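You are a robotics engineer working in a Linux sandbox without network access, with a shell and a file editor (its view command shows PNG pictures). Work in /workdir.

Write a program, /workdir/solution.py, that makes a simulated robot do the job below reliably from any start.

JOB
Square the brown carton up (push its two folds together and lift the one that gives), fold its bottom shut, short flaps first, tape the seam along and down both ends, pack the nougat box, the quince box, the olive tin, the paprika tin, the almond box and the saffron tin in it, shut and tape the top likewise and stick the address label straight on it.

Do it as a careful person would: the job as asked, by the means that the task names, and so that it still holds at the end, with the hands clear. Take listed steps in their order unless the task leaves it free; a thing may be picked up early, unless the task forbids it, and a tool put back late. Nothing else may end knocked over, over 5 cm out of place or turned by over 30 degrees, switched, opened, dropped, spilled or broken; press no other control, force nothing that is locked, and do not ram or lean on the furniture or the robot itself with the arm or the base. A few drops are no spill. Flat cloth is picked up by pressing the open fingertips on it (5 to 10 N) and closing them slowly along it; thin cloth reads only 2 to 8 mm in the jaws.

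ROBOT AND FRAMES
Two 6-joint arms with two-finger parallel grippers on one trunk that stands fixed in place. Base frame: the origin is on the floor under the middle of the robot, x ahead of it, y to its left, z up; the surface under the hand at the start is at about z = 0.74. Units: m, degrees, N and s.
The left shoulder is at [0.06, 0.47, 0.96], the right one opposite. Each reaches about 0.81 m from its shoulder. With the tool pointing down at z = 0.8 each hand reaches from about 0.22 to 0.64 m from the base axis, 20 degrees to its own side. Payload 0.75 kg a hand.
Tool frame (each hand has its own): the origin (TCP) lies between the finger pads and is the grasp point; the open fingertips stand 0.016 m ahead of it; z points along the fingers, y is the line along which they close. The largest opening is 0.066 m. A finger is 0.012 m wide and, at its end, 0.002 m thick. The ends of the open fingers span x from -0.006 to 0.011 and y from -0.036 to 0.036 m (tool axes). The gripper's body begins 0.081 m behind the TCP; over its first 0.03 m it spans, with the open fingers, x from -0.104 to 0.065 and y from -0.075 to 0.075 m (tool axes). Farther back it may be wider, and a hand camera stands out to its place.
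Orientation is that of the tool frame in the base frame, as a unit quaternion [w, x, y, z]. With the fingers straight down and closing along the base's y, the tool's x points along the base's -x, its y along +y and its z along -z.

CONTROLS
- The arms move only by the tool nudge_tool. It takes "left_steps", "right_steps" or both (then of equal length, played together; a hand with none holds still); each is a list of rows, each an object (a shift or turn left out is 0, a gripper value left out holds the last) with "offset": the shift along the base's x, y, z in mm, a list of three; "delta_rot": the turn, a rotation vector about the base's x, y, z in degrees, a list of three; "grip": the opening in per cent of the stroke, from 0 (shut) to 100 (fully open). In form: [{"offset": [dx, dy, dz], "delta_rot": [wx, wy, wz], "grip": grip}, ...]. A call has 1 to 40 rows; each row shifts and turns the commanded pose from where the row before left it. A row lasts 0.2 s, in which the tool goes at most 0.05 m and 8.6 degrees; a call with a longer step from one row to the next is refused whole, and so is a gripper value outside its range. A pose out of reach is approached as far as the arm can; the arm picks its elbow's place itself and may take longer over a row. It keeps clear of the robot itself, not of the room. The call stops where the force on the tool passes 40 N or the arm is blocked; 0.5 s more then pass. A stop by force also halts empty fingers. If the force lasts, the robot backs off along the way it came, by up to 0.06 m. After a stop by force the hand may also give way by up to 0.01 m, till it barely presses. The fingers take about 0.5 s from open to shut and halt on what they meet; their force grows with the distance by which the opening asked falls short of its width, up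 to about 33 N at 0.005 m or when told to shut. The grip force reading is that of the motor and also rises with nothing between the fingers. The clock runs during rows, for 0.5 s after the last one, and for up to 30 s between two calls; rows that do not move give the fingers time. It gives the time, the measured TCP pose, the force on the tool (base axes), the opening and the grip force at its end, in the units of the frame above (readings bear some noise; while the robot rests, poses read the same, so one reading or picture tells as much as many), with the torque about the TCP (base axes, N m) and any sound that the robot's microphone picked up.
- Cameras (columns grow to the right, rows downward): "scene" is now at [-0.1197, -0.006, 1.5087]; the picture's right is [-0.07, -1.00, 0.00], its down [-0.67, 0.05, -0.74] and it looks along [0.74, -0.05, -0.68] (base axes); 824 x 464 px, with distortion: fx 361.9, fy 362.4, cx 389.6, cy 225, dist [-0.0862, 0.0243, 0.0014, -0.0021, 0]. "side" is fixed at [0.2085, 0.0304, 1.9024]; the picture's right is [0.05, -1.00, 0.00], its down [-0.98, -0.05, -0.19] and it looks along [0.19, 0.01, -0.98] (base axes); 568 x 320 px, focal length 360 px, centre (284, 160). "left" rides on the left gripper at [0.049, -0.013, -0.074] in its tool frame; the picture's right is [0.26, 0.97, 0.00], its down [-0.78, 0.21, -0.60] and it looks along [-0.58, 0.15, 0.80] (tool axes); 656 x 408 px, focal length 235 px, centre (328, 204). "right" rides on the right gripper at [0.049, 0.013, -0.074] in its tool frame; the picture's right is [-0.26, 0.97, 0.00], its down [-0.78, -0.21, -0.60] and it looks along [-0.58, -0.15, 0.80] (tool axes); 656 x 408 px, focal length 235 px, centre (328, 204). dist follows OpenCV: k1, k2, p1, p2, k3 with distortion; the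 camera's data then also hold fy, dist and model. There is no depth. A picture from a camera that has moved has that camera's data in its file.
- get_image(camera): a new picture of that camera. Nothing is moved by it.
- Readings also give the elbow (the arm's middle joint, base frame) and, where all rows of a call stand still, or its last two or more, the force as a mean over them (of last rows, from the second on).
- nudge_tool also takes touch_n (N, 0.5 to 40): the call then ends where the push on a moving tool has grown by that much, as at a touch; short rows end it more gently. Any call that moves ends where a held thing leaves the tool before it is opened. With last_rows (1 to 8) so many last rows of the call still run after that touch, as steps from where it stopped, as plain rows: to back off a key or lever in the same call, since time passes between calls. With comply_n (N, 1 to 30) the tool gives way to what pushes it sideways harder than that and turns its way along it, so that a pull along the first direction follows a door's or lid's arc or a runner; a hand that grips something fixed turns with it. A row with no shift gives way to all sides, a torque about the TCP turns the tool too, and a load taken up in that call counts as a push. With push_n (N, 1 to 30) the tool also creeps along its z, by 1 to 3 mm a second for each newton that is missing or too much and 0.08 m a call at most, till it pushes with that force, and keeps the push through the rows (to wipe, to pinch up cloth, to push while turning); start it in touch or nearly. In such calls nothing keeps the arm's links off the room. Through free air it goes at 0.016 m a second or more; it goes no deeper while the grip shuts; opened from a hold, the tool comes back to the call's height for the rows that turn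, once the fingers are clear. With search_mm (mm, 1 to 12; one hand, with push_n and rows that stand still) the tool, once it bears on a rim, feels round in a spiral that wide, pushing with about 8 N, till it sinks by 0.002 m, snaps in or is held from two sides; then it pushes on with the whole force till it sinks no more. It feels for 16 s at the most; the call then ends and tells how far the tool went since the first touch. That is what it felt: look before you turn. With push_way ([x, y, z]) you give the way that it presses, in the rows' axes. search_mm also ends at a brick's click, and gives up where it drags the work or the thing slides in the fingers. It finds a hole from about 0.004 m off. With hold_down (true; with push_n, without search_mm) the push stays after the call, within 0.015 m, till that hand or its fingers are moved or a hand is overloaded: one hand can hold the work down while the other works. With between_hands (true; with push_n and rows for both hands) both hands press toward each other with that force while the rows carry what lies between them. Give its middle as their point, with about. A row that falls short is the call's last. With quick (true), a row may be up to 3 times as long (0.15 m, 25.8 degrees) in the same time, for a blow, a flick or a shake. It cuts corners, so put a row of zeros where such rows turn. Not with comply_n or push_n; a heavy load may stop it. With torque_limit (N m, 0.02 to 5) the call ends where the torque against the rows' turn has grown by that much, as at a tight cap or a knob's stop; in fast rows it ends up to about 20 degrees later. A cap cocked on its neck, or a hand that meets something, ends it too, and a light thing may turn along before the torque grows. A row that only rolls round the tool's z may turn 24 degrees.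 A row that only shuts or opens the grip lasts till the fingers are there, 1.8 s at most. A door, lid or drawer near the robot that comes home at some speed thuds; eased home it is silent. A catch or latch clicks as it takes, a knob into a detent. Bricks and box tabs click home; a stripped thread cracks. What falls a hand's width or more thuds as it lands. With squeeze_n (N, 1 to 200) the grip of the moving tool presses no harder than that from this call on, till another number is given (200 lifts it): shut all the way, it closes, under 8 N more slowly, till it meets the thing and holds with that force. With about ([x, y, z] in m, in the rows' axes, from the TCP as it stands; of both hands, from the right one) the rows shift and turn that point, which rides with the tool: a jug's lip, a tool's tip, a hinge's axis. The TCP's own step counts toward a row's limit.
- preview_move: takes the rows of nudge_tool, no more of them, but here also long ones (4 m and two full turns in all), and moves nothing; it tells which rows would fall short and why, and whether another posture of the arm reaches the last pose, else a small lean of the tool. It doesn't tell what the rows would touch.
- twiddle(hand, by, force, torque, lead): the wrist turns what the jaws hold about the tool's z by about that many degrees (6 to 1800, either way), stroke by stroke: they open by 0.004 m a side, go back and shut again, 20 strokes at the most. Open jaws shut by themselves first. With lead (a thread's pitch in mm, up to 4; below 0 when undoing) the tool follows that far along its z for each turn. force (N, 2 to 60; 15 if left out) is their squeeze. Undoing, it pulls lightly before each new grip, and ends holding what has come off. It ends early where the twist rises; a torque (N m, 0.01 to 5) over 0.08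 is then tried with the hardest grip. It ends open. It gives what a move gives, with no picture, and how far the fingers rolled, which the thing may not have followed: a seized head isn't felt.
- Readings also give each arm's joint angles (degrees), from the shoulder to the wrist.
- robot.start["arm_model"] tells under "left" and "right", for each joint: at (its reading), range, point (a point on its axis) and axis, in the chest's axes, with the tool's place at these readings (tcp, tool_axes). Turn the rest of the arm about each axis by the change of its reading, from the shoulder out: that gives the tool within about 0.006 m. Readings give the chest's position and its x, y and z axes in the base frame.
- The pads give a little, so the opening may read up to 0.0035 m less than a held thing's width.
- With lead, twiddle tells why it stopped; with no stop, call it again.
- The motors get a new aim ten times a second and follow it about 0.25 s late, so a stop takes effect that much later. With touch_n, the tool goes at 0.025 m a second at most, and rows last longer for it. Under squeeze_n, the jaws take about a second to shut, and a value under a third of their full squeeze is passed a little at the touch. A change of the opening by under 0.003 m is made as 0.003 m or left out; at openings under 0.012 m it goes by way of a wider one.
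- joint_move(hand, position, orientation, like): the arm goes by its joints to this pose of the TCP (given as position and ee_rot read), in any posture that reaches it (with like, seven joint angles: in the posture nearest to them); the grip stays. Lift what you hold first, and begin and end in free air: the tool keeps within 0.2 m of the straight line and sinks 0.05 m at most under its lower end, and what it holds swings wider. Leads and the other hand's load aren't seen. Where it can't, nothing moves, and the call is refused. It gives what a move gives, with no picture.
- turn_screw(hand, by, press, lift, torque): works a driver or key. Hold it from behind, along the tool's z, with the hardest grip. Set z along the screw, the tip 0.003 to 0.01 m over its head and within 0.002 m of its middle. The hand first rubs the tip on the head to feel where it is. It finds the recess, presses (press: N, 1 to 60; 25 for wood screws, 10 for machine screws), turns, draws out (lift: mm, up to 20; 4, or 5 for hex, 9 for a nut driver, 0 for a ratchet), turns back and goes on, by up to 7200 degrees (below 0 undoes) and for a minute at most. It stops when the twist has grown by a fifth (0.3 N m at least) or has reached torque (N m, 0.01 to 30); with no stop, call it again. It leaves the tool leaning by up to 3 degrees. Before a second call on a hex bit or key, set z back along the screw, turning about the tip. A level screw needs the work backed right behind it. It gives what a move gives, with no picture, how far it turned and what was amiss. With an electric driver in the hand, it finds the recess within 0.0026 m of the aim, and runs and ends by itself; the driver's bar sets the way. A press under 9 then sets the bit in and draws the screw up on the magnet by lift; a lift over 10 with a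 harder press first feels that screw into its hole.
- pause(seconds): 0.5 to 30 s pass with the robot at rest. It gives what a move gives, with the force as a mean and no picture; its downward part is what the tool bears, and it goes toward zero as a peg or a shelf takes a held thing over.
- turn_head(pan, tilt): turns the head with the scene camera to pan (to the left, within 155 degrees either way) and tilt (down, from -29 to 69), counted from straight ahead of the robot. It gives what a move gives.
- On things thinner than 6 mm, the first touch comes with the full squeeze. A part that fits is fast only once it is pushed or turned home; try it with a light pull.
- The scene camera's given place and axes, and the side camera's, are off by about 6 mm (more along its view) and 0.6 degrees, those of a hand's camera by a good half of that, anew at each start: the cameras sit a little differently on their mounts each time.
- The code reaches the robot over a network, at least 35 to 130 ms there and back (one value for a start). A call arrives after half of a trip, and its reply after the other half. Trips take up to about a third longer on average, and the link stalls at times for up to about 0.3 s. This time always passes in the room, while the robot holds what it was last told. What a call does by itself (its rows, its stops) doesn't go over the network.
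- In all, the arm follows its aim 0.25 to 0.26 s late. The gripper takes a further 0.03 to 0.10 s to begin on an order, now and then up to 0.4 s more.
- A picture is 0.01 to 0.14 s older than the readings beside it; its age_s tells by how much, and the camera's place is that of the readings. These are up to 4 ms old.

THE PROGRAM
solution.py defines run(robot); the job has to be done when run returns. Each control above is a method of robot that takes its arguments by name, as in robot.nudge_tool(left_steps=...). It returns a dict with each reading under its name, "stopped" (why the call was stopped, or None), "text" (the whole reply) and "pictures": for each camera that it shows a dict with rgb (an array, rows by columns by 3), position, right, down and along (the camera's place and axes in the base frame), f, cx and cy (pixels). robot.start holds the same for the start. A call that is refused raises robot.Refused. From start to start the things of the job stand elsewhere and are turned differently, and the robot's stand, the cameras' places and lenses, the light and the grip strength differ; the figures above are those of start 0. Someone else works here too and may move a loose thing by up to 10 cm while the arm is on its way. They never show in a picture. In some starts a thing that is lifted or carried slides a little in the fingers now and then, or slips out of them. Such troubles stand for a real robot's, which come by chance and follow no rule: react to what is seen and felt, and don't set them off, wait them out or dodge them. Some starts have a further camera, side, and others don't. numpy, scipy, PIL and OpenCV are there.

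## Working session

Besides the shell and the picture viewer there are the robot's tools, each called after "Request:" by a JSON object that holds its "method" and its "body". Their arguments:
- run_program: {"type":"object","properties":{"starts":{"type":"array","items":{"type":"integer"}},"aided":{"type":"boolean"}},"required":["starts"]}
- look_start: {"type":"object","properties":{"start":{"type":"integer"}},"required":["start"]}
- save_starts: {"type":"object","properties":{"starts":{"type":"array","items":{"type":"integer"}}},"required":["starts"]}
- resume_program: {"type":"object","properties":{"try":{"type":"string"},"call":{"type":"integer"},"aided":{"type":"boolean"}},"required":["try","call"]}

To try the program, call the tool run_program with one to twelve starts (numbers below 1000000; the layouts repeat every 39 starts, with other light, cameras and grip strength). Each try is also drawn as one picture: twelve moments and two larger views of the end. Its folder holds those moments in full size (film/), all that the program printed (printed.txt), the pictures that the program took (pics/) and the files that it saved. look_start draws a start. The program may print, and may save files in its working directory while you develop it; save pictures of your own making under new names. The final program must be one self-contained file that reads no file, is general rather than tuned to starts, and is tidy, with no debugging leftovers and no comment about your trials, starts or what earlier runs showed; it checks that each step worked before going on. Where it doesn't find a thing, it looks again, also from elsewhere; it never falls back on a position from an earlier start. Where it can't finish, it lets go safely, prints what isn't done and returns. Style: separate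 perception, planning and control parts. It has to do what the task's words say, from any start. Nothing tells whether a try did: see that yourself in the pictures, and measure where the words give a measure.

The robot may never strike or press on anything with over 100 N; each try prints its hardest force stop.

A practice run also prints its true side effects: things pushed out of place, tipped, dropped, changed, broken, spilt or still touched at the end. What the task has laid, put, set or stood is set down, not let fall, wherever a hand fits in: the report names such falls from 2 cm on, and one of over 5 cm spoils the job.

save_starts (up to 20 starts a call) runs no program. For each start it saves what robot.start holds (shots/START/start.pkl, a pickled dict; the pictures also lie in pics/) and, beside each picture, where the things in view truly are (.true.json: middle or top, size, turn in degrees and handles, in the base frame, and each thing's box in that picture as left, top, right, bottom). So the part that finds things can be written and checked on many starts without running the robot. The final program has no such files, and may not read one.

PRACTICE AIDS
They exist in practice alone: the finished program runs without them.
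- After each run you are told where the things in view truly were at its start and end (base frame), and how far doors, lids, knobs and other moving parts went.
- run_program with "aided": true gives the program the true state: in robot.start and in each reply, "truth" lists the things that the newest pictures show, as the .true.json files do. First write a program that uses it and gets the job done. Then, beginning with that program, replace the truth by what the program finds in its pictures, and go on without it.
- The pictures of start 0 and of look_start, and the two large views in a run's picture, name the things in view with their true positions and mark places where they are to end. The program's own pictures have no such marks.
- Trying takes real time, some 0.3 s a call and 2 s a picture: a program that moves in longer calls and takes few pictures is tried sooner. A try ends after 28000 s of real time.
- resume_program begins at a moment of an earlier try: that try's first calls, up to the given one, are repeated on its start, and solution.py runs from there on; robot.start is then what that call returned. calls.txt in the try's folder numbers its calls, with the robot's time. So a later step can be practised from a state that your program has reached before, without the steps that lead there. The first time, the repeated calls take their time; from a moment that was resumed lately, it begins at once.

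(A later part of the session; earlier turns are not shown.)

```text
truly, at the end (base frame, m): brown carton middle [0.286, 0.085, 0.859], turned -138.0 degrees; nougat box middle [0.626, 0.499, 0.762], turned -95.0 degrees; brown carton inside top [0.334, 0.032, 0.901], turned -138.0 degrees; quince box middle [0.552, 0.559, 0.767], turned -95.0 degrees; olive tin middle [0.542, 0.455, 0.765], turned -95.0 degrees; paprika tin middle [0.473, 0.576, 0.77], turned -95.0 degrees; almond box middle [0.462, 0.463, 0.768], turned -95.0 degrees; saffron tin middle [0.404, 0.525, 0.762], turned -95.0 degrees; address label middle [0.452, -0.326, 0.815], turned -112.0 degrees; label feeder middle [0.487, -0.34, 0.777], turned -112.0 degrees; goods board middle [0.527, 0.509, 0.745], turned -95.0 degrees; brown carton front bottom flap middle [0.302, 0.067, 0.934], turned to 42.2 degrees (shut 90.0, open 0.0); brown carton left bottom flap middle [0.385, 0.079, 0.904], turned to 88.1 degrees (shut 90.0, open 0.0); brown carton left wall middle [0.412, 0.102, 0.859], turned to 87.9 degrees (shut 90.0, open 0.0); green tape gun middle [0.423, -0.159, 0.769], turned 2.0 degrees
truly, parts that move: brown carton back bottom flap turns from 90 (shut) to 0 (open) degrees: 0 at the start, -9.5 to 1.8 on the way, -1.1 at the end; brown carton front bottom flap turns from 90 (shut) to 0 (open) degrees: 0 at the start, -1.9 to 74.5 on the way, 42.2 at the end; brown carton left bottom flap turns from 90 (shut) to 0 (open) degrees: 0 at the start, 0 to 142.5 on the way, 88.1 at the end; brown carton back wall turns from 90 (shut) to 0 (open) degrees: 178 at the start, 45 to 178 on the way, 92.1 at the end; brown carton left wall turns from 90 (shut) to 0 (open) degrees: 2 at the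 start, 2 to 135 on the way, 87.9 at the end; brown carton back top flap turns from 90 (shut) to 0 (open) degrees: 0 at the start, -0.2 to 1.5 on the way, 1.5 at the end; brown carton left top flap turns from 90 (shut) to 0 (open) degrees: 0 at the start, 0 to 0 on the way, -0 at the end; brown carton front top flap turns from 90 (shut) to 0 (open) degrees: 0 at the start, 0 to 1.4 on the way, 1.3 at the end

start 94: the program crashed; ended at 425 s after 204 calls; force stops 3, the hardest at 53 N; side effects: pc gun is still touched; parcel back bottom is still touched; parcel front bottom is still touched; picture: runs/096_start94/film.png
truly, at the start (base frame, m): brown carton middle [0.449, 0.137, 0.742], turned -103.0 degrees; nougat box middle [0.313, 0.413, 0.762], turned 88.0 degrees; brown carton inside top [0.408, 0.147, 0.813], turned -103.0 degrees; quince box middle [0.391, 0.359, 0.767], turned 88.0 degrees; olive tin middle [0.395, 0.463, 0.765], turned 88.0 degrees; paprika tin middle [0.471, 0.346, 0.77], turned 88.0 degrees; almond box middle [0.474, 0.46, 0.768], turned 88.0 degrees; saffron tin middle [0.537, 0.401, 0.762], turned 88.0 degrees; address label middle [0.395, -0.37, 0.815], turned -122.0 degrees; brown carton back bottom flap middle [0.335, 0.021, 0.751], turned to 0.0 degrees (shut 90.0, open 0.0); goods board middle [0.413, 0.41, 0.745], turned 88.0 degrees; brown carton back wall middle [0.417, 0.001, 0.751], turned to 178.0 degrees (shut 90.0, open 0.0); brown carton front bottom flap middle [0.368, 0.157, 0.742], turned to 0.0 degrees (shut 90.0, open 0.0); brown carton left bottom flap middle [0.38, 0.19, 0.748], turned to 0.0 degrees (shut 90.0, open 0.0); brown carton left wall middle [0.457, 0.171, 0.748],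 turned to 2.0 degrees (shut 90.0, open 0.0); brown carton back top flap middle [0.498, -0.018, 0.751], turned to 0.0 degrees (shut 90.0, open 0.0)
truly, at the end (base frame, m): brown carton middle [0.337, 0.016, 0.862], turned -144.0 degrees; nougat box middle [0.313, 0.413, 0.762], turned 88.0 degrees; brown carton inside top [0.378, -0.043, 0.904], turned -144.0 degrees; quince box middle [0.391, 0.359, 0.767], turned 88.0 degrees; olive tin middle [0.395, 0.463, 0.765], turned 88.0 degrees; paprika tin middle [0.471, 0.346, 0.77], turned 88.0 degrees; almond box middle [0.474, 0.46, 0.768], turned 88.0 degrees; saffron tin middle [0.537, 0.401, 0.762], turned 88.0 degrees; address label middle [0.395, -0.37, 0.815], turned -122.0 degrees; brown carton right bottom flap middle [0.319, -0.086, 0.904], turned to 90.1 degrees (shut 90.0, open 0.0); brown carton right wall middle [0.291, -0.106, 0.859], turned to 88.8 degrees (shut 90.0, open 0.0); green tape gun middle [0.493, 0.018, 1.016], turned 33.0 degrees; brown carton back bottom flap middle [0.397, -0.074, 0.91], turned to 90.3 degrees (shut 90.0, open 0.0); brown carton front bottom flap middle [0.356, -0.014, 0.91], turned to 90.4 degrees (shut 90.0, open 0.0); brown carton back wall middle [0.419, -0.102, 0.862], turned to 91.2 degrees (shut 90.0, open 0.0); brown carton right top flap middle [0.293, -0.104, 0.779], turned to 0.0 degrees (shut 90.0, open 0.0)
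truly, parts that move: brown carton back bottom flap turns from 90 (shut) to 0 (open) degrees: 0 at the start, -10 to 90.4 on the way, 90.3 at the end; brown carton back wall turns from 90 (shut) to 0 (open) degrees: 178 at the start, 45 to 178 on the way, 91.2 at the end; brown carton front bottom flap turns from 90 (shut) to 0 (open) degrees: 0 at the start, -1.6 to 90.4 on the way, 90.4 at the end; brown carton left bottom flap turns from 90 (shut) to 0 (open) degrees: 0 at the start, 0 to 141.7 on the way, 90.2 at the end; brown carton left wall turns from 90 (shut) to 0 (open) degrees: 2 at the start, 2 to 135 on the way, 89.7 at the end; brown carton back top flap turns from 90 (shut) to 0 (open) degrees: 0 at the start, 0 to 2.1 on the way, 1.4 at the end; brown carton front top flap turns from 90 (shut) to 0 (open) degrees: 0 at the start, 0 to 1.5 on the way, 1.4 at the end; brown carton left top flap turns from 90 (shut) to 0 (open) degrees: 0 at the start, 0 to 0 on the way, 0 at the end
File "<frozen runpy>", line 203, in _run_module_as_main
  File "<frozen runpy>", line 88, in _run_code
  File "solution.py", line 2852, in run
    except Exception: log(traceback.format_exc(limit=-4).replace('^','').replace('~','')); job.let_go()
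                                                                                           ~~~~~~~~~~^^
  File "solution.py", line 2048, in let_go
    self.approach(hand, [strokes[hand]], flips=(False, True), but=self.room.things)
    ~~~~~~~~~~~~~^^^^^^^^^^^^^^^^^^^^^^^^^^^^^^^^^^^^^^^^^^^^^^^^^^^^^^^^^^^^^^^^^^
  File "solution.py", line 1989, in approach
    margin, index, q = best_stroke(hand, strokes, gap_at, self.arms[hand].q, flips)
                       ~~~~~~~~~~~^^^^^^^^^^^^^^^^^^^^^^^^^^^^^^^^^^^^^^^^^^^^^^^^^
  File "solution.py", line 1146, in best_stroke
    rated = [(*rate(hand, stroke, gap_at, flipped), i) for i, stroke in enumerate(strokes) for flipped in flips]
               ~~~~^^^^^^^^^^^^^^^^^^^^^^^^^^^^^^^
  File "solution.py", line 1141, in rate
    return min(joints, 1000 * gap_at(postures), *(1000 * platform_gap(pose) for pose, _ in stroke)), postures[0]
                              ~~~~~~^^^^^^^^^^
  File "solution.py", line 1969, in gap
    return min(self.room.gaps(balls, but).min(), 1 if OTHER[hand] in but else between(balls, other).min())
               ~~~~~~~~~~~~~~^^^^^^^^^^^^
  File "solution.py", line 1064, in gaps
    return np.min([part.distance(balls[:, :3]) for name, parts in self.things.items() if name not in but
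           ~~~~~~^^^^^^^^^^^^^^^^^^^^^^^^^^^^^^^^^^^^^^^^^^^^^^^^^^^^^^^^^^^^^^^^^^^^^^^^^^^^^^^^^^^^^^^
                   for part in parts], axis=0) - balls[:, 3]
                   ^^^^^^^^^^^^^^^^^^^^^^^^^^^
    return _wrapreduction(a, np.minimum, 'min', axis, None, out,
                          keepdims=keepdims, initial=initial, where=where)
    return ufunc.reduce(obj, axis, dtype, out, **passkwargs)
           ~~~~~~~~~~~~^^^^^^^^^^^^^^^^^^^^^^^^^^^^^^^^^^^^^
ValueError: zero-size array to reduction operation minimum which has no identity

start 95: the program ran to its end; ended at 300 s after 135 calls; force stops 0; side effects: none; picture: runs/096_start95/film.png
truly, at the start (base frame, m): brown carton middle [0.406, 0.068, 0.742], turned -90.0 degrees; nougat box middle [0.415, 0.449, 0.762], turned 79.0 degrees; brown carton inside top [0.363, 0.068, 0.813], turned -90.0 degrees; quince box middle [0.484, 0.383, 0.767], turned 79.0 degrees; olive tin middle [0.503, 0.485, 0.765], turned 79.0 degrees; paprika tin middle [0.56, 0.358, 0.77], turned 79.0 degrees; almond box middle [0.582, 0.469, 0.768], turned 79.0 degrees; saffron tin middle [0.634, 0.401, 0.762], turned 79.0 degrees; address label middle [0.437, -0.415, 0.815], turned -90.0 degrees; brown carton back bottom flap middle [0.322, -0.072, 0.751], turned to 0.0 degrees (shut 90.0, open 0.0); brown carton back wall middle [0.405, -0.072, 0.751], turned to 178.0 degrees (shut 90.0, open 0.0); brown carton front bottom flap middle [0.322, 0.068, 0.742], turned to 0.0 degrees (shut 90.0, open 0.0); brown carton back top flap middle [0.489, -0.072, 0.751], turned to 0.0 degrees (shut 90.0, open 0.0); brown carton left bottom flap middle [0.326, 0.103, 0.748], turned to 0.0 degrees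 (shut 90.0, open 0.0); brown carton left wall middle [0.406, 0.103, 0.748], turned to 2.0 degrees (shut 90.0, open 0.0); goods board middle [0.513, 0.43, 0.745], turned 79.0 degrees
truly, at the end (base frame, m): brown carton middle [0.267, 0.078, 0.859], turned -144.0 degrees; nougat box middle [0.415, 0.449, 0.762], turned 79.0 degrees; brown carton inside top [0.309, 0.02, 0.901], turned -144.0 degrees; quince box middle [0.484, 0.383, 0.767], turned 79.0 degrees; olive tin middle [0.503, 0.485, 0.765], turned 79.0 degrees; paprika tin middle [0.56, 0.358, 0.77], turned 79.0 degrees; almond box middle [0.582, 0.469, 0.768], turned 79.0 degrees; saffron tin middle [0.634, 0.401, 0.762], turned 79.0 degrees; address label middle [0.437, -0.415, 0.815], turned -90.0 degrees; label feeder middle [0.475, -0.415, 0.777], turned -90.0 degrees; goods board middle [0.513, 0.43, 0.745], turned 79.0 degrees; green tape gun middle [0.424, -0.265, 0.769], turned 0.0 degrees; brown carton front bottom flap middle [0.283, 0.056, 0.93], turned to 49.9 degrees (shut 90.0, open 0.0); brown carton left bottom flap middle [0.364, 0.06, 0.904], turned to 88.6 degrees (shut 90.0, open 0.0); brown carton left wall middle [0.393, 0.08, 0.859], turned to 87.4 degrees (shut 90.0, open 0.0); brown carton back bottom flap middle [0.345, -0.042, 0.943], turned to 1.7 degrees (shut 90.0, open 0.0)
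truly, parts that move: brown carton back bottom flap turns from 90 (shut) to 0 (open) degrees: 0 at the start, -10.1 to 3.9 on the way, 1.7 at the end; brown carton back wall turns from 90 (shut) to 0 (open) degrees: 178 at the start, 45 to 178 on the way, 92.6 at the end; brown carton front bottom flap turns from 90 (shut) to 0 (open) degrees: 0 at the start, -2.1 to 89.9 on the way, 49.9 at the end; brown carton back top flap turns from 90 (shut) to 0 (open) degrees: 0 at the start, -0.3 to 0.1 on the way, -0.1 at the end; brown carton left bottom flap turns from 90 (shut) to 0 (open) degrees: 0 at the start, 0 to 142.9 on the way, 88.6 at the end; brown carton left wall turns from 90 (shut) to 0 (open) degrees: 2 at the start, 2 to 135 on the way, 87.4 at the end; brown carton front top flap turns from 90 (shut) to 0 (open) degrees: 0 at the start, -0.1 to 0.1 on the way, -0.1 at the end; brown carton left top flap turns from 90 (shut) to 0 (open) degrees: 0 at the start, 0 to 0 on the way, 0 at the end

start 96: the program ran to its end; ended at 1133 s after 522 calls; force stops 0; side effects: none; picture: runs/096_start96/film.png
truly, at the start (base frame, m): brown carton middle [0.469, -0.026, 0.742], turned -111.0 degrees; nougat box middle [0.538, 0.22, 0.762], turned 164.0 degrees; brown carton inside top [0.43, -0.011, 0.813], turned -111.0 degrees; quince box middle [0.61, 0.282, 0.767], turned 164.0 degrees; olive tin middle [0.51, 0.311, 0.765], turned 164.0 degrees; paprika tin middle [0.641, 0.356, 0.77], turned 164.0 degrees; almond box middle [0.532, 0.388, 0.768], turned 164.0 degrees; saffron tin middle [0.604, 0.434, 0.762], turned 164.0 degrees; address label middle [0.479, -0.486, 0.815], turned -103.0 degrees; brown carton back bottom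 flap middle [0.34, -0.126, 0.751], turned to 0.0 degrees (shut 90.0, open 0.0); brown carton back wall middle [0.419, -0.156, 0.751], turned to 178.0 degrees (shut 90.0, open 0.0); brown carton front bottom flap middle [0.391, 0.004, 0.742], turned to 0.0 degrees (shut 90.0, open 0.0); brown carton left bottom flap middle [0.407, 0.036, 0.748], turned to 0.0 degrees (shut 90.0, open 0.0); brown carton left wall middle [0.482, 0.007, 0.748], turned to 2.0 degrees (shut 90.0, open 0.0); brown carton back top flap middle [0.497, -0.186, 0.751], turned to 0.0 degrees (shut 90.0, open 0.0); brown carton front top flap middle [0.547, -0.056, 0.742], turned to 0.0 degrees (shut 90.0, open 0.0)
truly, at the end (base frame, m): brown carton middle [0.326, -0.175, 0.79], turned 59.0 degrees; nougat box middle [0.421, -0.157, 0.759], turned 149.0 degrees; quince box middle [0.412, -0.226, 0.761], turned 148.0 degrees; olive tin middle [0.331, -0.242, 0.762], turned -17.0 degrees; paprika tin middle [0.356, -0.179, 0.763], turned 147.0 degrees; almond box middle [0.41, -0.221, 0.796], turned 148.0 degrees; saffron tin middle [0.357, -0.188, 0.795], turned 146.0 degrees; address label middle [0.479, -0.486, 0.815], turned -103.0 degrees; brown carton left top flap middle [0.351, -0.269, 0.835], turned to 88.9 degrees (shut 90.0, open 0.0); brown carton left wall middle [0.334, -0.301, 0.79], turned to 87.2 degrees (shut 90.0, open 0.0); brown carton back top flap middle [0.44, -0.236, 0.871], turned to 23.7 degrees (shut 90.0, open 0.0); label feeder middle [0.516, -0.495, 0.777], turned -103.0 degrees; brown carton front top flap middle [0.317, -0.17, 0.872], turned to -17.2 degrees (shut 90.0, open 0.0); brown carton left bottom flap middle [0.351, -0.269, 0.745], turned to 89.7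 degrees (shut 90.0, open 0.0); brown carton back wall middle [0.452, -0.243, 0.79], turned to 92.8 degrees (shut 90.0, open 0.0); brown carton right top flap middle [0.427, -0.149, 0.835], turned to 89.5 degrees (shut 90.0, open 0.0)
truly, parts that move: brown carton back bottom flap turns from 90 (shut) to 0 (open) degrees: 0 at the start, -10.3 to 90.4 on the way, 90 at the end; brown carton back wall turns from 90 (shut) to 0 (open) degrees: 178 at the start, 45 to 178 on the way, 92.8 at the end; brown carton front bottom flap turns from 90 (shut) to 0 (open) degrees: 0 at the start, -0.8 to 90.3 on the way, 90 at the end; brown carton left bottom flap turns from 90 (shut) to 0 (open) degrees: 0 at the start, 0 to 141 on the way, 89.7 at the end; brown carton left wall turns from 90 (shut) to 0 (open) degrees: 2 at the start, 2 to 135 on the way, 87.2 at the end; brown carton back top flap turns from 90 (shut) to 0 (open) degrees: 0 at the start, -125.6 to 76.8 on the way, 23.7 at the end; brown carton front top flap turns from 90 (shut) to 0 (open) degrees: 0 at the start, -122.1 to 1.6 on the way, -17.2 at the end; brown carton left top flap turns from 90 (shut) to 0 (open) degrees: 0 at the start, 0 to 140.3 on the way, 88.9 at the end

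start 97: the program ran to its end; ended at 771 s after 388 calls; force stops 0; side effects: none; picture: runs/096_start97/film.png
truly, at the start (base frame, m): nougat box middle [0.66, 0.345, 0.762], turned -144.0 degrees; brown carton inside top [0.414, 0.08, 0.813], turned -95.0 degrees; quince box middle [0.655, 0.44, 0.767], turned -144.0 degrees; olive tin middle [0.571, 0.379, 0.765], turned -144.0 degrees; paprika tin middle [0.616, 0.511, 0.77], turned -144.0 degrees; almond box middle [0.524, 0.444, 0.768], turned -144.0 degrees; saffron tin middle [0.532, 0.529, 0.762], turned -144.0 degrees; address label middle [0.514, -0.417, 0.815], turned -103.0 degrees; brown carton back bottom flap middle [0.361, -0.056, 0.751], turned to 0.0 degrees (shut 90.0, open 0.0); brown carton front bottom flap middle [0.372, 0.083, 0.742], turned to 0.0 degrees (shut 90.0, open 0.0); brown carton left bottom flap middle [0.379, 0.118, 0.748], turned to 0.0 degrees (shut 90.0, open 0.0); brown carton back wall middle [0.444, -0.063, 0.751], turned to 178.0 degrees (shut 90.0, open 0.0); brown carton left wall middle [0.459, 0.111, 0.748], turned to 2.0 degrees (shut 90.0, open 0.0); brown carton back top flap middle [0.528, -0.07, 0.751], turned to 0.0 degrees (shut 90.0, open 0.0); brown carton front top flap middle [0.539, 0.069, 0.742], turned to 0.0 degrees (shut 90.0, open 0.0); brown carton left top flap middle [0.538, 0.105, 0.748], turned to 0.0 degrees (shut 90.0, open 0.0)
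truly, at the end (base frame, m): brown carton middle [0.314, 0.016, 0.79], turned 28.0 degrees; nougat box middle [0.401, -0.025, 0.759], turned 118.0 degrees; brown carton inside top [0.348, -0.048, 0.748], turned 28.0 degrees; quince box middle [0.351, -0.08, 0.763], turned 80.0 degrees; olive tin middle [0.285, -0.054, 0.762], turned -60.0 degrees; paprika tin middle [0.329, -0.013, 0.776], turned 118.0 degrees; almond box middle [0.366, -0.073, 0.799], turned 117.0 degrees; saffron tin middle [0.533, 0.209, 0.761], turned 44.0 degrees; address label middle [0.514, -0.417, 0.815], turned -103.0 degrees; label feeder middle [0.551, -0.425, 0.777], turned -103.0 degrees; brown carton back top flap middle [0.401, -0.14, 0.849], turned to -72.5 degrees (shut 90.0, open 0.0); green tape gun middle [0.501, -0.251, 0.769], turned 0.0 degrees; goods board middle [0.601, 0.426, 0.745], turned -144.0 degrees; brown carton left top flap middle [0.255, -0.098, 0.87], turned to -1.3 degrees (shut 90.0, open 0.0)
truly, parts that move: brown carton back bottom flap turns from 90 (shut) to 0 (open) degrees: 0 at the start, -10 to 90.3 on the way, 90.2 at the end; brown carton front bottom flap turns from 90 (shut) to 0 (open) degrees: 0 at the start, -1.6 to 90.4 on the way, 90.2 at the end; brown carton left bottom flap turns from 90 (shut) to 0 (open) degrees: 0 at the start, 0 to 139.1 on the way, 89.9 at the end; brown carton back wall turns from 90 (shut) to 0 (open) degrees: 178 at the start, 45 to 178 on the way, 91.3 at the end; brown carton left wall turns from 90 (shut) to 0 (open) degrees: 2 at the start, 2 to 135 on the way, 88.7 at the end; brown carton back top flap turns from 90 (shut) to 0 (open) degrees: 0 at the start, -124.4 to 1 on the way, -72.5 at the end; brown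 carton front top flap turns from 90 (shut) to 0 (open) degrees: 0 at the start, -120.1 to 3.1 on the way, -70.1 at the end; brown carton left top flap turns from 90 (shut) to 0 (open) degrees: 0 at the start, -1.3 to 0 on the way, -1.3 at the end

start 98: the program ran to its end; ended at 489 s after 235 calls; force stops 0; side effects: none; picture: runs/096_start98/film.png
truly, at the start (base frame, m): brown carton middle [0.4, 0.159, 0.742], turned -77.0 degrees; nougat box middle [0.425, 0.405, 0.762], turned 97.0 degrees; brown carton inside top [0.359, 0.149, 0.813], turned -77.0 degrees; quince box middle [0.511, 0.363, 0.767], turned 97.0 degrees; olive tin middle [0.498, 0.466, 0.765], turned 97.0 degrees; paprika tin middle [0.591, 0.363, 0.77], turned 97.0 degrees; almond box middle [0.578, 0.476, 0.768], turned 97.0 degrees; saffron tin middle [0.648, 0.427, 0.762], turned 97.0 degrees; address label middle [0.421, -0.459, 0.815], turned -69.0 degrees; brown carton back bottom flap middle [0.35, 0.003, 0.751], turned to 0.0 degrees (shut 90.0, open 0.0); brown carton back wall middle [0.432, 0.022, 0.751], turned to 178.0 degrees (shut 90.0, open 0.0); brown carton front bottom flap middle [0.319, 0.14, 0.742], turned to 0.0 degrees (shut 90.0, open 0.0); brown carton left bottom flap middle [0.314, 0.175, 0.748], turned to 0.0 degrees (shut 90.0, open 0.0); brown carton left wall middle [0.392, 0.193, 0.748], turned to 2.0 degrees (shut 90.0, open 0.0); brown carton back top flap middle [0.514, 0.041, 0.751], turned to 0.0 degrees (shut 90.0, open 0.0); brown carton front top flap middle [0.482, 0.178, 0.742], turned to 0.0 degrees (shut 90.0, open 0.0)
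truly, at the end (base frame, m): brown carton middle [0.305, 0.023, 0.859], turned -147.0 degrees; nougat box middle [0.425, 0.405, 0.762], turned 97.0 degrees; brown carton inside top [0.344, -0.037, 0.901], turned -147.0 degrees; quince box middle [0.511, 0.363, 0.767], turned 97.0 degrees; olive tin middle [0.498, 0.466, 0.765], turned 97.0 degrees; paprika tin middle [0.591, 0.363, 0.77], turned 97.0 degrees; almond box middle [0.578, 0.476, 0.768], turned 97.0 degrees; saffron tin middle [0.648, 0.427, 0.762], turned 97.0 degrees; address label middle [0.421, -0.459, 0.815], turned -69.0 degrees; label feeder middle [0.457, -0.445, 0.777], turned -69.0 degrees; goods board middle [0.524, 0.417, 0.745], turned 97.0 degrees; green tape gun middle [0.449, -0.282, 0.769], turned -4.0 degrees; brown carton right bottom flap middle [0.283, -0.078, 0.903], turned to 90.0 degrees (shut 90.0, open 0.0); brown carton back wall middle [0.38, -0.099, 0.859], turned to 91.5 degrees (shut 90.0, open 0.0); brown carton back bottom flap middle [0.361, -0.07, 0.907], turned to 90.3 degrees (shut 90.0, open 0.0); brown carton right wall middle [0.253, -0.097, 0.859], turned to 88.5 degrees (shut 90.0, open 0.0)
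truly, parts that move: brown carton back bottom flap turns from 90 (shut) to 0 (open) degrees: 0 at the start, -9.5 to 90.4 on the way, 90.3 at the end; brown carton back wall turns from 90 (shut) to 0 (open) degrees: 178 at the start, 45 to 178 on the way, 91.5 at the end; brown carton front bottom flap turns from 90 (shut) to 0 (open) degrees: 0 at the start, -1.9 to 90.4 on the way, 90.3 at the end; brown carton left bottom flap turns from 90 (shut) to 0 (open) degrees: 0 at the start, 0 to 139.7 on the way, 90 at the end; brown carton left wall turns from 90 (shut) to 0 (open) degrees: 2 at the start, 2 to 135 on the way, 88.5 at the end; brown carton back top flap turns from 90 (shut) to 0 (open) degrees: 0 at the start, 0 to 0.8 on the way, 0.7 at the end; brown carton front top flap turns from 90 (shut) to 0 (open) degrees: 0 at the start, 0 to 2.7 on the way, 1.3 at the end; brown carton left top flap turns from 90 (shut) to 0 (open) degrees: 0 at the start, 0 to 0 on the way, 0 at the end
solution.py:2732: UserWarning: Optimal rotation is not uniquely or poorly defined for the given sets of vectors.
  A=np.array([P[n] for n in ns]); B=np.array([T[n]['centre'] for n in ns]); R=Rotation.align_vectors(B-B.mean(0),A-A.mean(0))[0].as_matrix(); K=Pose(B.mean(0)-R@A.mean(0),R)

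start 99: the program crashed; ended at 588 s after 300 calls; force stops 9, the hardest at 52 N; side effects: pc nougat is still touched; picture: runs/096_start99/film.png
truly, at the start (base frame, m): brown carton middle [0.433, 0.027, 0.742], turned -82.0 degrees; nougat box middle [0.494, 0.258, 0.762], turned 168.0 degrees; brown carton inside top [0.391, 0.021, 0.813], turned -82.0 degrees; quince box middle [0.562, 0.325, 0.767], turned 168.0 degrees; olive tin middle [0.461, 0.347, 0.765], turned 168.0 degrees; paprika tin middle [0.589, 0.401, 0.77], turned 168.0 degrees; almond box middle [0.478, 0.425, 0.768], turned 168.0 degrees; saffron tin middle [0.547, 0.476, 0.762], turned 168.0 degrees; address label middle [0.419, -0.497, 0.815], turned -66.0 degrees; brown carton front bottom flap middle [0.35, 0.015, 0.742], turned to 0.0 degrees (shut 90.0, open 0.0); brown carton left bottom flap middle [0.349, 0.05, 0.748], turned to 0.0 degrees (shut 90.0, open 0.0); brown carton back bottom flap middle [0.371, -0.124, 0.751], turned to 0.0 degrees (shut 90.0, open 0.0); brown carton left wall middle [0.428, 0.062, 0.748], turned to 2.0 degrees (shut 90.0, open 0.0); brown carton back wall middle [0.454, -0.111, 0.751], turned to 178.0 degrees (shut 90.0, open 0.0); brown carton left top flap middle [0.507, 0.073, 0.748], turned to 0.0 degrees (shut 90.0, open 0.0); brown carton front top flap middle [0.516, 0.039, 0.742], turned to 0.0 degrees (shut 90.0, open 0.0)
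truly, at the end (base frame, m): brown carton middle [0.4, 0.065, 0.859], turned 173.0 degrees; nougat box middle [0.385, -0.012, 0.947], turned 80.0 degrees; brown carton inside top [0.392, -0.006, 0.901], turned 173.0 degrees; quince box middle [0.562, 0.325, 0.767], turned 168.0 degrees; olive tin middle [0.461, 0.347, 0.765], turned 168.0 degrees; paprika tin middle [0.589, 0.401, 0.77], turned 168.0 degrees; almond box middle [0.478, 0.425, 0.768], turned 168.0 degrees; saffron tin middle [0.547, 0.476, 0.762], turned 168.0 degrees; address label middle [0.419, -0.497, 0.815], turned -66.0 degrees; brown carton back bottom flap middle [0.384, -0.041, 0.907], turned to 90.4 degrees (shut 90.0, open 0.0); brown carton front bottom flap middle [0.396, 0.03, 0.907], turned to 90.3 degrees (shut 90.0, open 0.0); brown carton right bottom flap middle [0.319, 0.002, 0.903], turned to 90.0 degrees (shut 90.0, open 0.0); brown carton left bottom flap middle [0.461, -0.013, 0.903], turned to 90.2 degrees (shut 90.0, open 0.0); brown carton back wall middle [0.38, -0.077, 0.859], turned to 91.6 degrees (shut 90.0, open 0.0); brown carton right wall middle [0.284, 0.007, 0.859], turned to 88.4 degrees (shut 90.0, open 0.0); brown carton left wall middle [0.496, -0.018, 0.859], turned to 88.4 degrees (shut 90.0, open 0.0)
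truly, parts that move: brown carton front bottom flap turns from 90 (shut) to 0 (open) degrees: 0 at the start, -1.5 to 90.4 on the way, 90.3 at the end; brown carton left bottom flap turns from 90 (shut) to 0 (open) degrees: 0 at the start, 0 to 140.9 on the way, 90.2 at the end; brown carton back bottom flap turns from 90 (shut) to 0 (open) degrees: 0 at the start, -10.1 to 90.4 on the way, 90.4 at the end; brown carton left wall turns from 90 (shut) to 0 (open) degrees: 2 at the start, 2 to 135 on the way, 88.4 at the end; brown carton back wall turns from 90 (shut) to 0 (open) degrees: 178 at the start, 45 to 178 on the way, 91.6 at the end; brown carton left top flap turns from 90 (shut) to 0 (open) degrees: 0 at the start, 0 to 1.3 on the way, 1.3 at the end; brown carton front top flap turns from 90 (shut) to 0 (open) degrees: 0 at the start, 0 to 3.5 on the way, 3.5 at the end; brown carton back top flap turns from 90 (shut) to 0 (open) degrees: 0 at the start, -0.6 to 1.6 on the way, 1.6 at the end
File "<frozen runpy>", line 203, in _run_module_as_main
  File "<frozen runpy>", line 88, in _run_code
  File "solution.py", line 2852, in run
    except Exception: log(traceback.format_exc(limit=-4).replace('^','').replace('~','')); job.let_go()
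                                                                                           ~~~~~~~~~~^^
  File "solution.py", line 2048, in let_go
    self.approach(hand, [strokes[hand]], flips=(False, True), but=self.room.things)
    ~~~~~~~~~~~~~^^^^^^^^^^^^^^^^^^^^^^^^^^^^^^^^^^^^^^^^^^^^^^^^^^^^^^^^^^^^^^^^^^
  File "solution.py", line 1989, in approach
    margin, index, q = best_stroke(hand, strokes, gap_at, self.arms[hand].q, flips)
                       ~~~~~~~~~~~^^^^^^^^^^^^^^^^^^^^^^^^^^^^^^^^^^^^^^^^^^^^^^^^^
  File "solution.py", line 1146, in best_stroke
    rated = [(*rate(hand, stroke, gap_at, flipped), i) for i, stroke in enumerate(strokes) for flipped in flips]
               ~~~~^^^^^^^^^^^^^^^^^^^^^^^^^^^^^^^
  File "solution.py", line 1141, in rate
    return min(joints, 1000 * gap_at(postures), *(1000 * platform_gap(pose) for pose, _ in stroke)), postures[0]
                              ~~~~~~^^^^^^^^^^
  File "solution.py", line 1969, in gap
    return min(self.room.gaps(balls, but).min(), 1 if OTHER[hand] in but else between(balls, other).min())
               ~~~~~~~~~~~~~~^^^^^^^^^^^^
  File "solution.py", line 1064, in gaps
    return np.min([part.distance(balls[:, :3]) for name, parts in self.things.items() if name not in but
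           ~~~~~~^^^^^^^^^^^^^^^^^^^^^^^^^^^^^^^^^^^^^^^^^^^^^^^^^^^^^^^^^^^^^^^^^^^^^^^^^^^^^^^^^^^^^^^
                   for part in parts], axis=0) - balls[:, 3]
                   ^^^^^^^^^^^^^^^^^^^^^^^^^^^
    return _wrapreduction(a, np.minimum, 'min', axis, None, out,
                          keepdims=keepdims, initial=initial, where=where)
    return ufunc.reduce(obj, axis, dtype, out, **passkwargs)
           ~~~~~~~~~~~~^^^^^^^^^^^^^^^^^^^^^^^^^^^^^^^^^^^^^
ValueError: zero-size array to reduction operation minimum which has no identity

start 100: the program ran to its end; ended at 545 s after 257 calls; force stops 0; side effects: none; picture: runs/096_start100/film.png
truly, at the start (base frame, m): brown carton middle [0.459, 0.075, 0.742], turned -109.0 degrees; nougat box middle [0.415, 0.494, 0.762], turned 47.0 degrees; brown carton inside top [0.42, 0.088, 0.813], turned -109.0 degrees; quince box middle [0.437, 0.401, 0.767], turned 47.0 degrees; olive tin middle [0.508, 0.476, 0.765], turned 47.0 degrees; paprika tin middle [0.488, 0.339, 0.77], turned 47.0 degrees; almond box middle [0.566, 0.421, 0.768], turned 47.0 degrees; saffron tin middle [0.574, 0.336, 0.762], turned 47.0 degrees; address label middle [0.437, -0.415, 0.815], turned -90.0 degrees; brown carton back bottom flap middle [0.335, -0.031, 0.751], turned to 0.0 degrees (shut 90.0, open 0.0); brown carton back wall middle [0.414, -0.058, 0.751], turned to 178.0 degrees (shut 90.0, open 0.0); brown carton front bottom flap middle [0.38, 0.102, 0.742], turned to 0.0 degrees (shut 90.0, open 0.0); brown carton left bottom flap middle [0.395, 0.134, 0.748], turned to 0.0 degrees (shut 90.0, open 0.0); brown carton back top flap middle [0.494, -0.085, 0.751], turned to 0.0 degrees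 (shut 90.0, open 0.0); brown carton left wall middle [0.471, 0.108, 0.748], turned to 2.0 degrees (shut 90.0, open 0.0); brown carton front top flap middle [0.539, 0.048, 0.742], turned to 0.0 degrees (shut 90.0, open 0.0)
truly, at the end (base frame, m): brown carton middle [0.312, 0.015, 0.859], turned -146.0 degrees; nougat box middle [0.415, 0.494, 0.762], turned 47.0 degrees; brown carton inside top [0.352, -0.045, 0.901], turned -146.0 degrees; quince box middle [0.437, 0.401, 0.767], turned 47.0 degrees; olive tin middle [0.508, 0.476, 0.765], turned 47.0 degrees; paprika tin middle [0.488, 0.339, 0.77], turned 47.0 degrees; almond box middle [0.566, 0.421, 0.768], turned 47.0 degrees; saffron tin middle [0.574, 0.336, 0.762], turned 47.0 degrees; address label middle [0.437, -0.415, 0.815], turned -90.0 degrees; label feeder middle [0.475, -0.415, 0.777], turned -90.0 degrees; goods board middle [0.487, 0.425, 0.745], turned 47.0 degrees; green tape gun middle [0.432, -0.267, 0.769], turned -1.0 degrees; brown carton right bottom flap middle [0.292, -0.086, 0.903], turned to 90.0 degrees (shut 90.0, open 0.0); brown carton back wall middle [0.39, -0.107, 0.859], turned to 91.2 degrees (shut 90.0, open 0.0); brown carton right wall middle [0.262, -0.105, 0.859], turned to 88.8 degrees (shut 90.0, open 0.0); brown carton back bottom flap middle [0.37, -0.077, 0.907], turned to 90.3 degrees (shut 90.0, open 0.0)
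truly, parts that move: brown carton back bottom flap turns from 90 (shut) to 0 (open) degrees: 0 at the start, -10 to 90.4 on the way, 90.3 at the end; brown carton back wall turns from 90 (shut) to 0 (open) degrees: 178 at the start, 45 to 178 on the way, 91.2 at the end; brown carton front bottom flap turns from 90 (shut) to 0 (open) degrees: 0 at the start, -1.8 to 90.4 on the way, 90.3 at the end; brown carton left bottom flap turns from 90 (shut) to 0 (open) degrees: 0 at the start, 0 to 141.9 on the way, 90 at the end; brown carton back top flap turns from 90 (shut) to 0 (open) degrees: 0 at the start, 0 to 0.4 on the way, 0.3 at the end; brown carton left wall turns from 90 (shut) to 0 (open) degrees: 2 at the start, 2 to 135 on the way, 88.8 at the end; brown carton front top flap turns from 90 (shut) to 0 (open) degrees: 0 at the start, 0 to 2.4 on the way, 1.3 at the end; brown carton left top flap turns from 90 (shut) to 0 (open) degrees: 0 at the start, 0 to 0 on the way, -0 at the end

start 101: the program crashed; ended at 979 s after 471 calls; force stops 0; side effects: pc gun is still touched; parcel back top is still touched; parcel front top is still touched; picture: runs/096_start101/film.png
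truly, at the start (base frame, m): brown carton middle [0.396, 0.054, 0.742], turned -116.0 degrees; nougat box middle [0.409, 0.339, 0.762], turned 89.0 degrees; brown carton inside top [0.358, 0.073, 0.813], turned -116.0 degrees; quince box middle [0.487, 0.286, 0.767], turned 89.0 degrees; olive tin middle [0.49, 0.39, 0.765], turned 89.0 degrees; paprika tin middle [0.567, 0.274, 0.77], turned 89.0 degrees; almond box middle [0.57, 0.388, 0.768], turned 89.0 degrees; saffron tin middle [0.632, 0.329, 0.762], turned 89.0 degrees; address label middle [0.487, -0.42, 0.815], turned -86.0 degrees; brown carton back bottom flap middle [0.259, -0.034, 0.751], turned to 0.0 degrees (shut 90.0, open 0.0); brown carton back wall middle [0.334, -0.071, 0.751], turned to 178.0 degrees (shut 90.0, open 0.0); brown carton front bottom flap middle [0.321, 0.091, 0.742], turned to 0.0 degrees (shut 90.0, open 0.0); goods board middle [0.509, 0.337, 0.745], turned 89.0 degrees; brown carton left bottom flap middle [0.34, 0.121, 0.748], turned to 0.0 degrees (shut 90.0, open 0.0); brown carton left wall middle [0.411, 0.086, 0.748], turned to 2.0 degrees (shut 90.0, open 0.0); brown carton back top flap middle [0.41, -0.108, 0.751], turned to 0.0 degrees (shut 90.0, open 0.0)
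truly, at the end (base frame, m): brown carton middle [0.366, 0.044, 0.79], turned 28.0 degrees; nougat box middle [0.454, 0.007, 0.759], turned 118.0 degrees; brown carton inside top [0.401, -0.019, 0.748], turned 28.0 degrees; quince box middle [0.422, -0.043, 0.762], turned 108.0 degrees; olive tin middle [0.339, -0.027, 0.762], turned 119.0 degrees; paprika tin middle [0.382, 0.017, 0.763], turned 118.0 degrees; almond box middle [0.414, -0.04, 0.797], turned 120.0 degrees; saffron tin middle [0.386, 0.012, 0.795], turned 117.0 degrees; address label middle [0.487, -0.42, 0.815], turned -86.0 degrees; brown carton left top flap middle [0.338, -0.052, 0.831], turned to 95.2 degrees (shut 90.0, open 0.0); green tape gun middle [0.44, -0.262, 0.9], turned -4.0 degrees; brown carton left wall middle [0.307, -0.07, 0.79], turned to 89.3 degrees (shut 90.0, open 0.0); brown carton front top flap middle [0.383, 0.013, 0.838], turned to 90.6 degrees (shut 90.0, open 0.0); brown carton back top flap middle [0.419, -0.05, 0.838], turned to 90.8 degrees (shut 90.0, open 0.0); brown carton left bottom flap middle [0.339, -0.052, 0.745], turned to 89.7 degrees (shut 90.0, open 0.0); brown carton back wall middle [0.436, -0.082, 0.79], turned to 90.7 degrees (shut 90.0, open 0.0)
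truly, parts that move: brown carton back bottom flap turns from 90 (shut) to 0 (open) degrees: 0 at the start, -10.8 to 90.4 on the way, 90.1 at the end; brown carton back wall turns from 90 (shut) to 0 (open) degrees: 178 at the start, 45 to 178 on the way, 90.7 at the end; brown carton front bottom flap turns from 90 (shut) to 0 (open) degrees: 0 at the start, -2 to 90.3 on the way, 90 at the end; brown carton left bottom flap turns from 90 (shut) to 0 (open) degrees: 0 at the start, 0 to 137.8 on the way, 89.7 at the end; brown carton left wall turns from 90 (shut) to 0 (open) degrees: 2 at the start, 2 to 135 on the way, 89.3 at the end; brown carton back top flap turns from 90 (shut) to 0 (open) degrees: 0 at the start, -126.6 to 90.8 on the way, 90.8 at the end; brown carton front top flap turns from 90 (shut) to 0 (open) degrees: 0 at the start, -122 to 90.6 on the way, 90.6 at the end; brown carton left top flap turns from 90 (shut) to 0 (open) degrees: 0 at the start, -1.4 to 139.1 on the way, 95.2 at the end
File "<frozen runpy>", line 203, in _run_module_as_main
  File "<frozen runpy>", line 88, in _run_code
  File "solution.py", line 2852, in run
    except Exception: log(traceback.format_exc(limit=-4).replace('^','').replace('~','')); job.let_go()
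                                                                                           ~~~~~~~~~~^^
  File "solution.py", line 2048, in let_go
    self.approach(hand, [strokes[hand]], flips=(False, True), but=self.room.things)
    ~~~~~~~~~~~~~^^^^^^^^^^^^^^^^^^^^^^^^^^^^^^^^^^^^^^^^^^^^^^^^^^^^^^^^^^^^^^^^^^
  File "solution.py", line 1989, in approach
    margin, index, q = best_stroke(hand, strokes, gap_at, self.arms[hand].q, flips)
                       ~~~~~~~~~~~^^^^^^^^^^^^^^^^^^^^^^^^^^^^^^^^^^^^^^^^^^^^^^^^^
  File "solution.py", line 1146, in best_stroke
    rated = [(*rate(hand, stroke, gap_at, flipped), i) for i, stroke in enumerate(strokes) for flipped in flips]
               ~~~~^^^^^^^^^^^^^^^^^^^^^^^^^^^^^^^
  File "solution.py", line 1141, in rate
    return min(joints, 1000 * gap_at(postures), *(1000 * platform_gap(pose) for pose, _ in stroke)), postures[0]
                              ~~~~~~^^^^^^^^^^
  File "solution.py", line 1969, in gap
    return min(self.room.gaps(balls, but).min(), 1 if OTHER[hand] in but else between(balls, other).min())
               ~~~~~~~~~~~~~~^^^^^^^^^^^^
  File "solution.py", line 1064, in gaps
    return np.min([part.distance(balls[:, :3]) for name, parts in self.things.items() if name not in but
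           ~~~~~~^^^^^^^^^^^^^^^^^^^^^^^^^^^^^^^^^^^^^^^^^^^^^^^^^^^^^^^^^^^^^^^^^^^^^^^^^^^^^^^^^^^^^^^
                   for part in parts], axis=0) - balls[:, 3]
                   ^^^^^^^^^^^^^^^^^^^^^^^^^^^
    return _wrapreduction(a, np.minimum, 'min', axis, None, out,
                          keepdims=keepdims, initial=initial, where=where)
    return ufunc.reduce(obj, axis, dtype, out, **passkwargs)
           ~~~~~~~~~~~~^^^^^^^^^^^^^^^^^^^^^^^^^^^^^^^^^^^^^
ValueError: zero-size array to reduction operation minimum which has no identity
```

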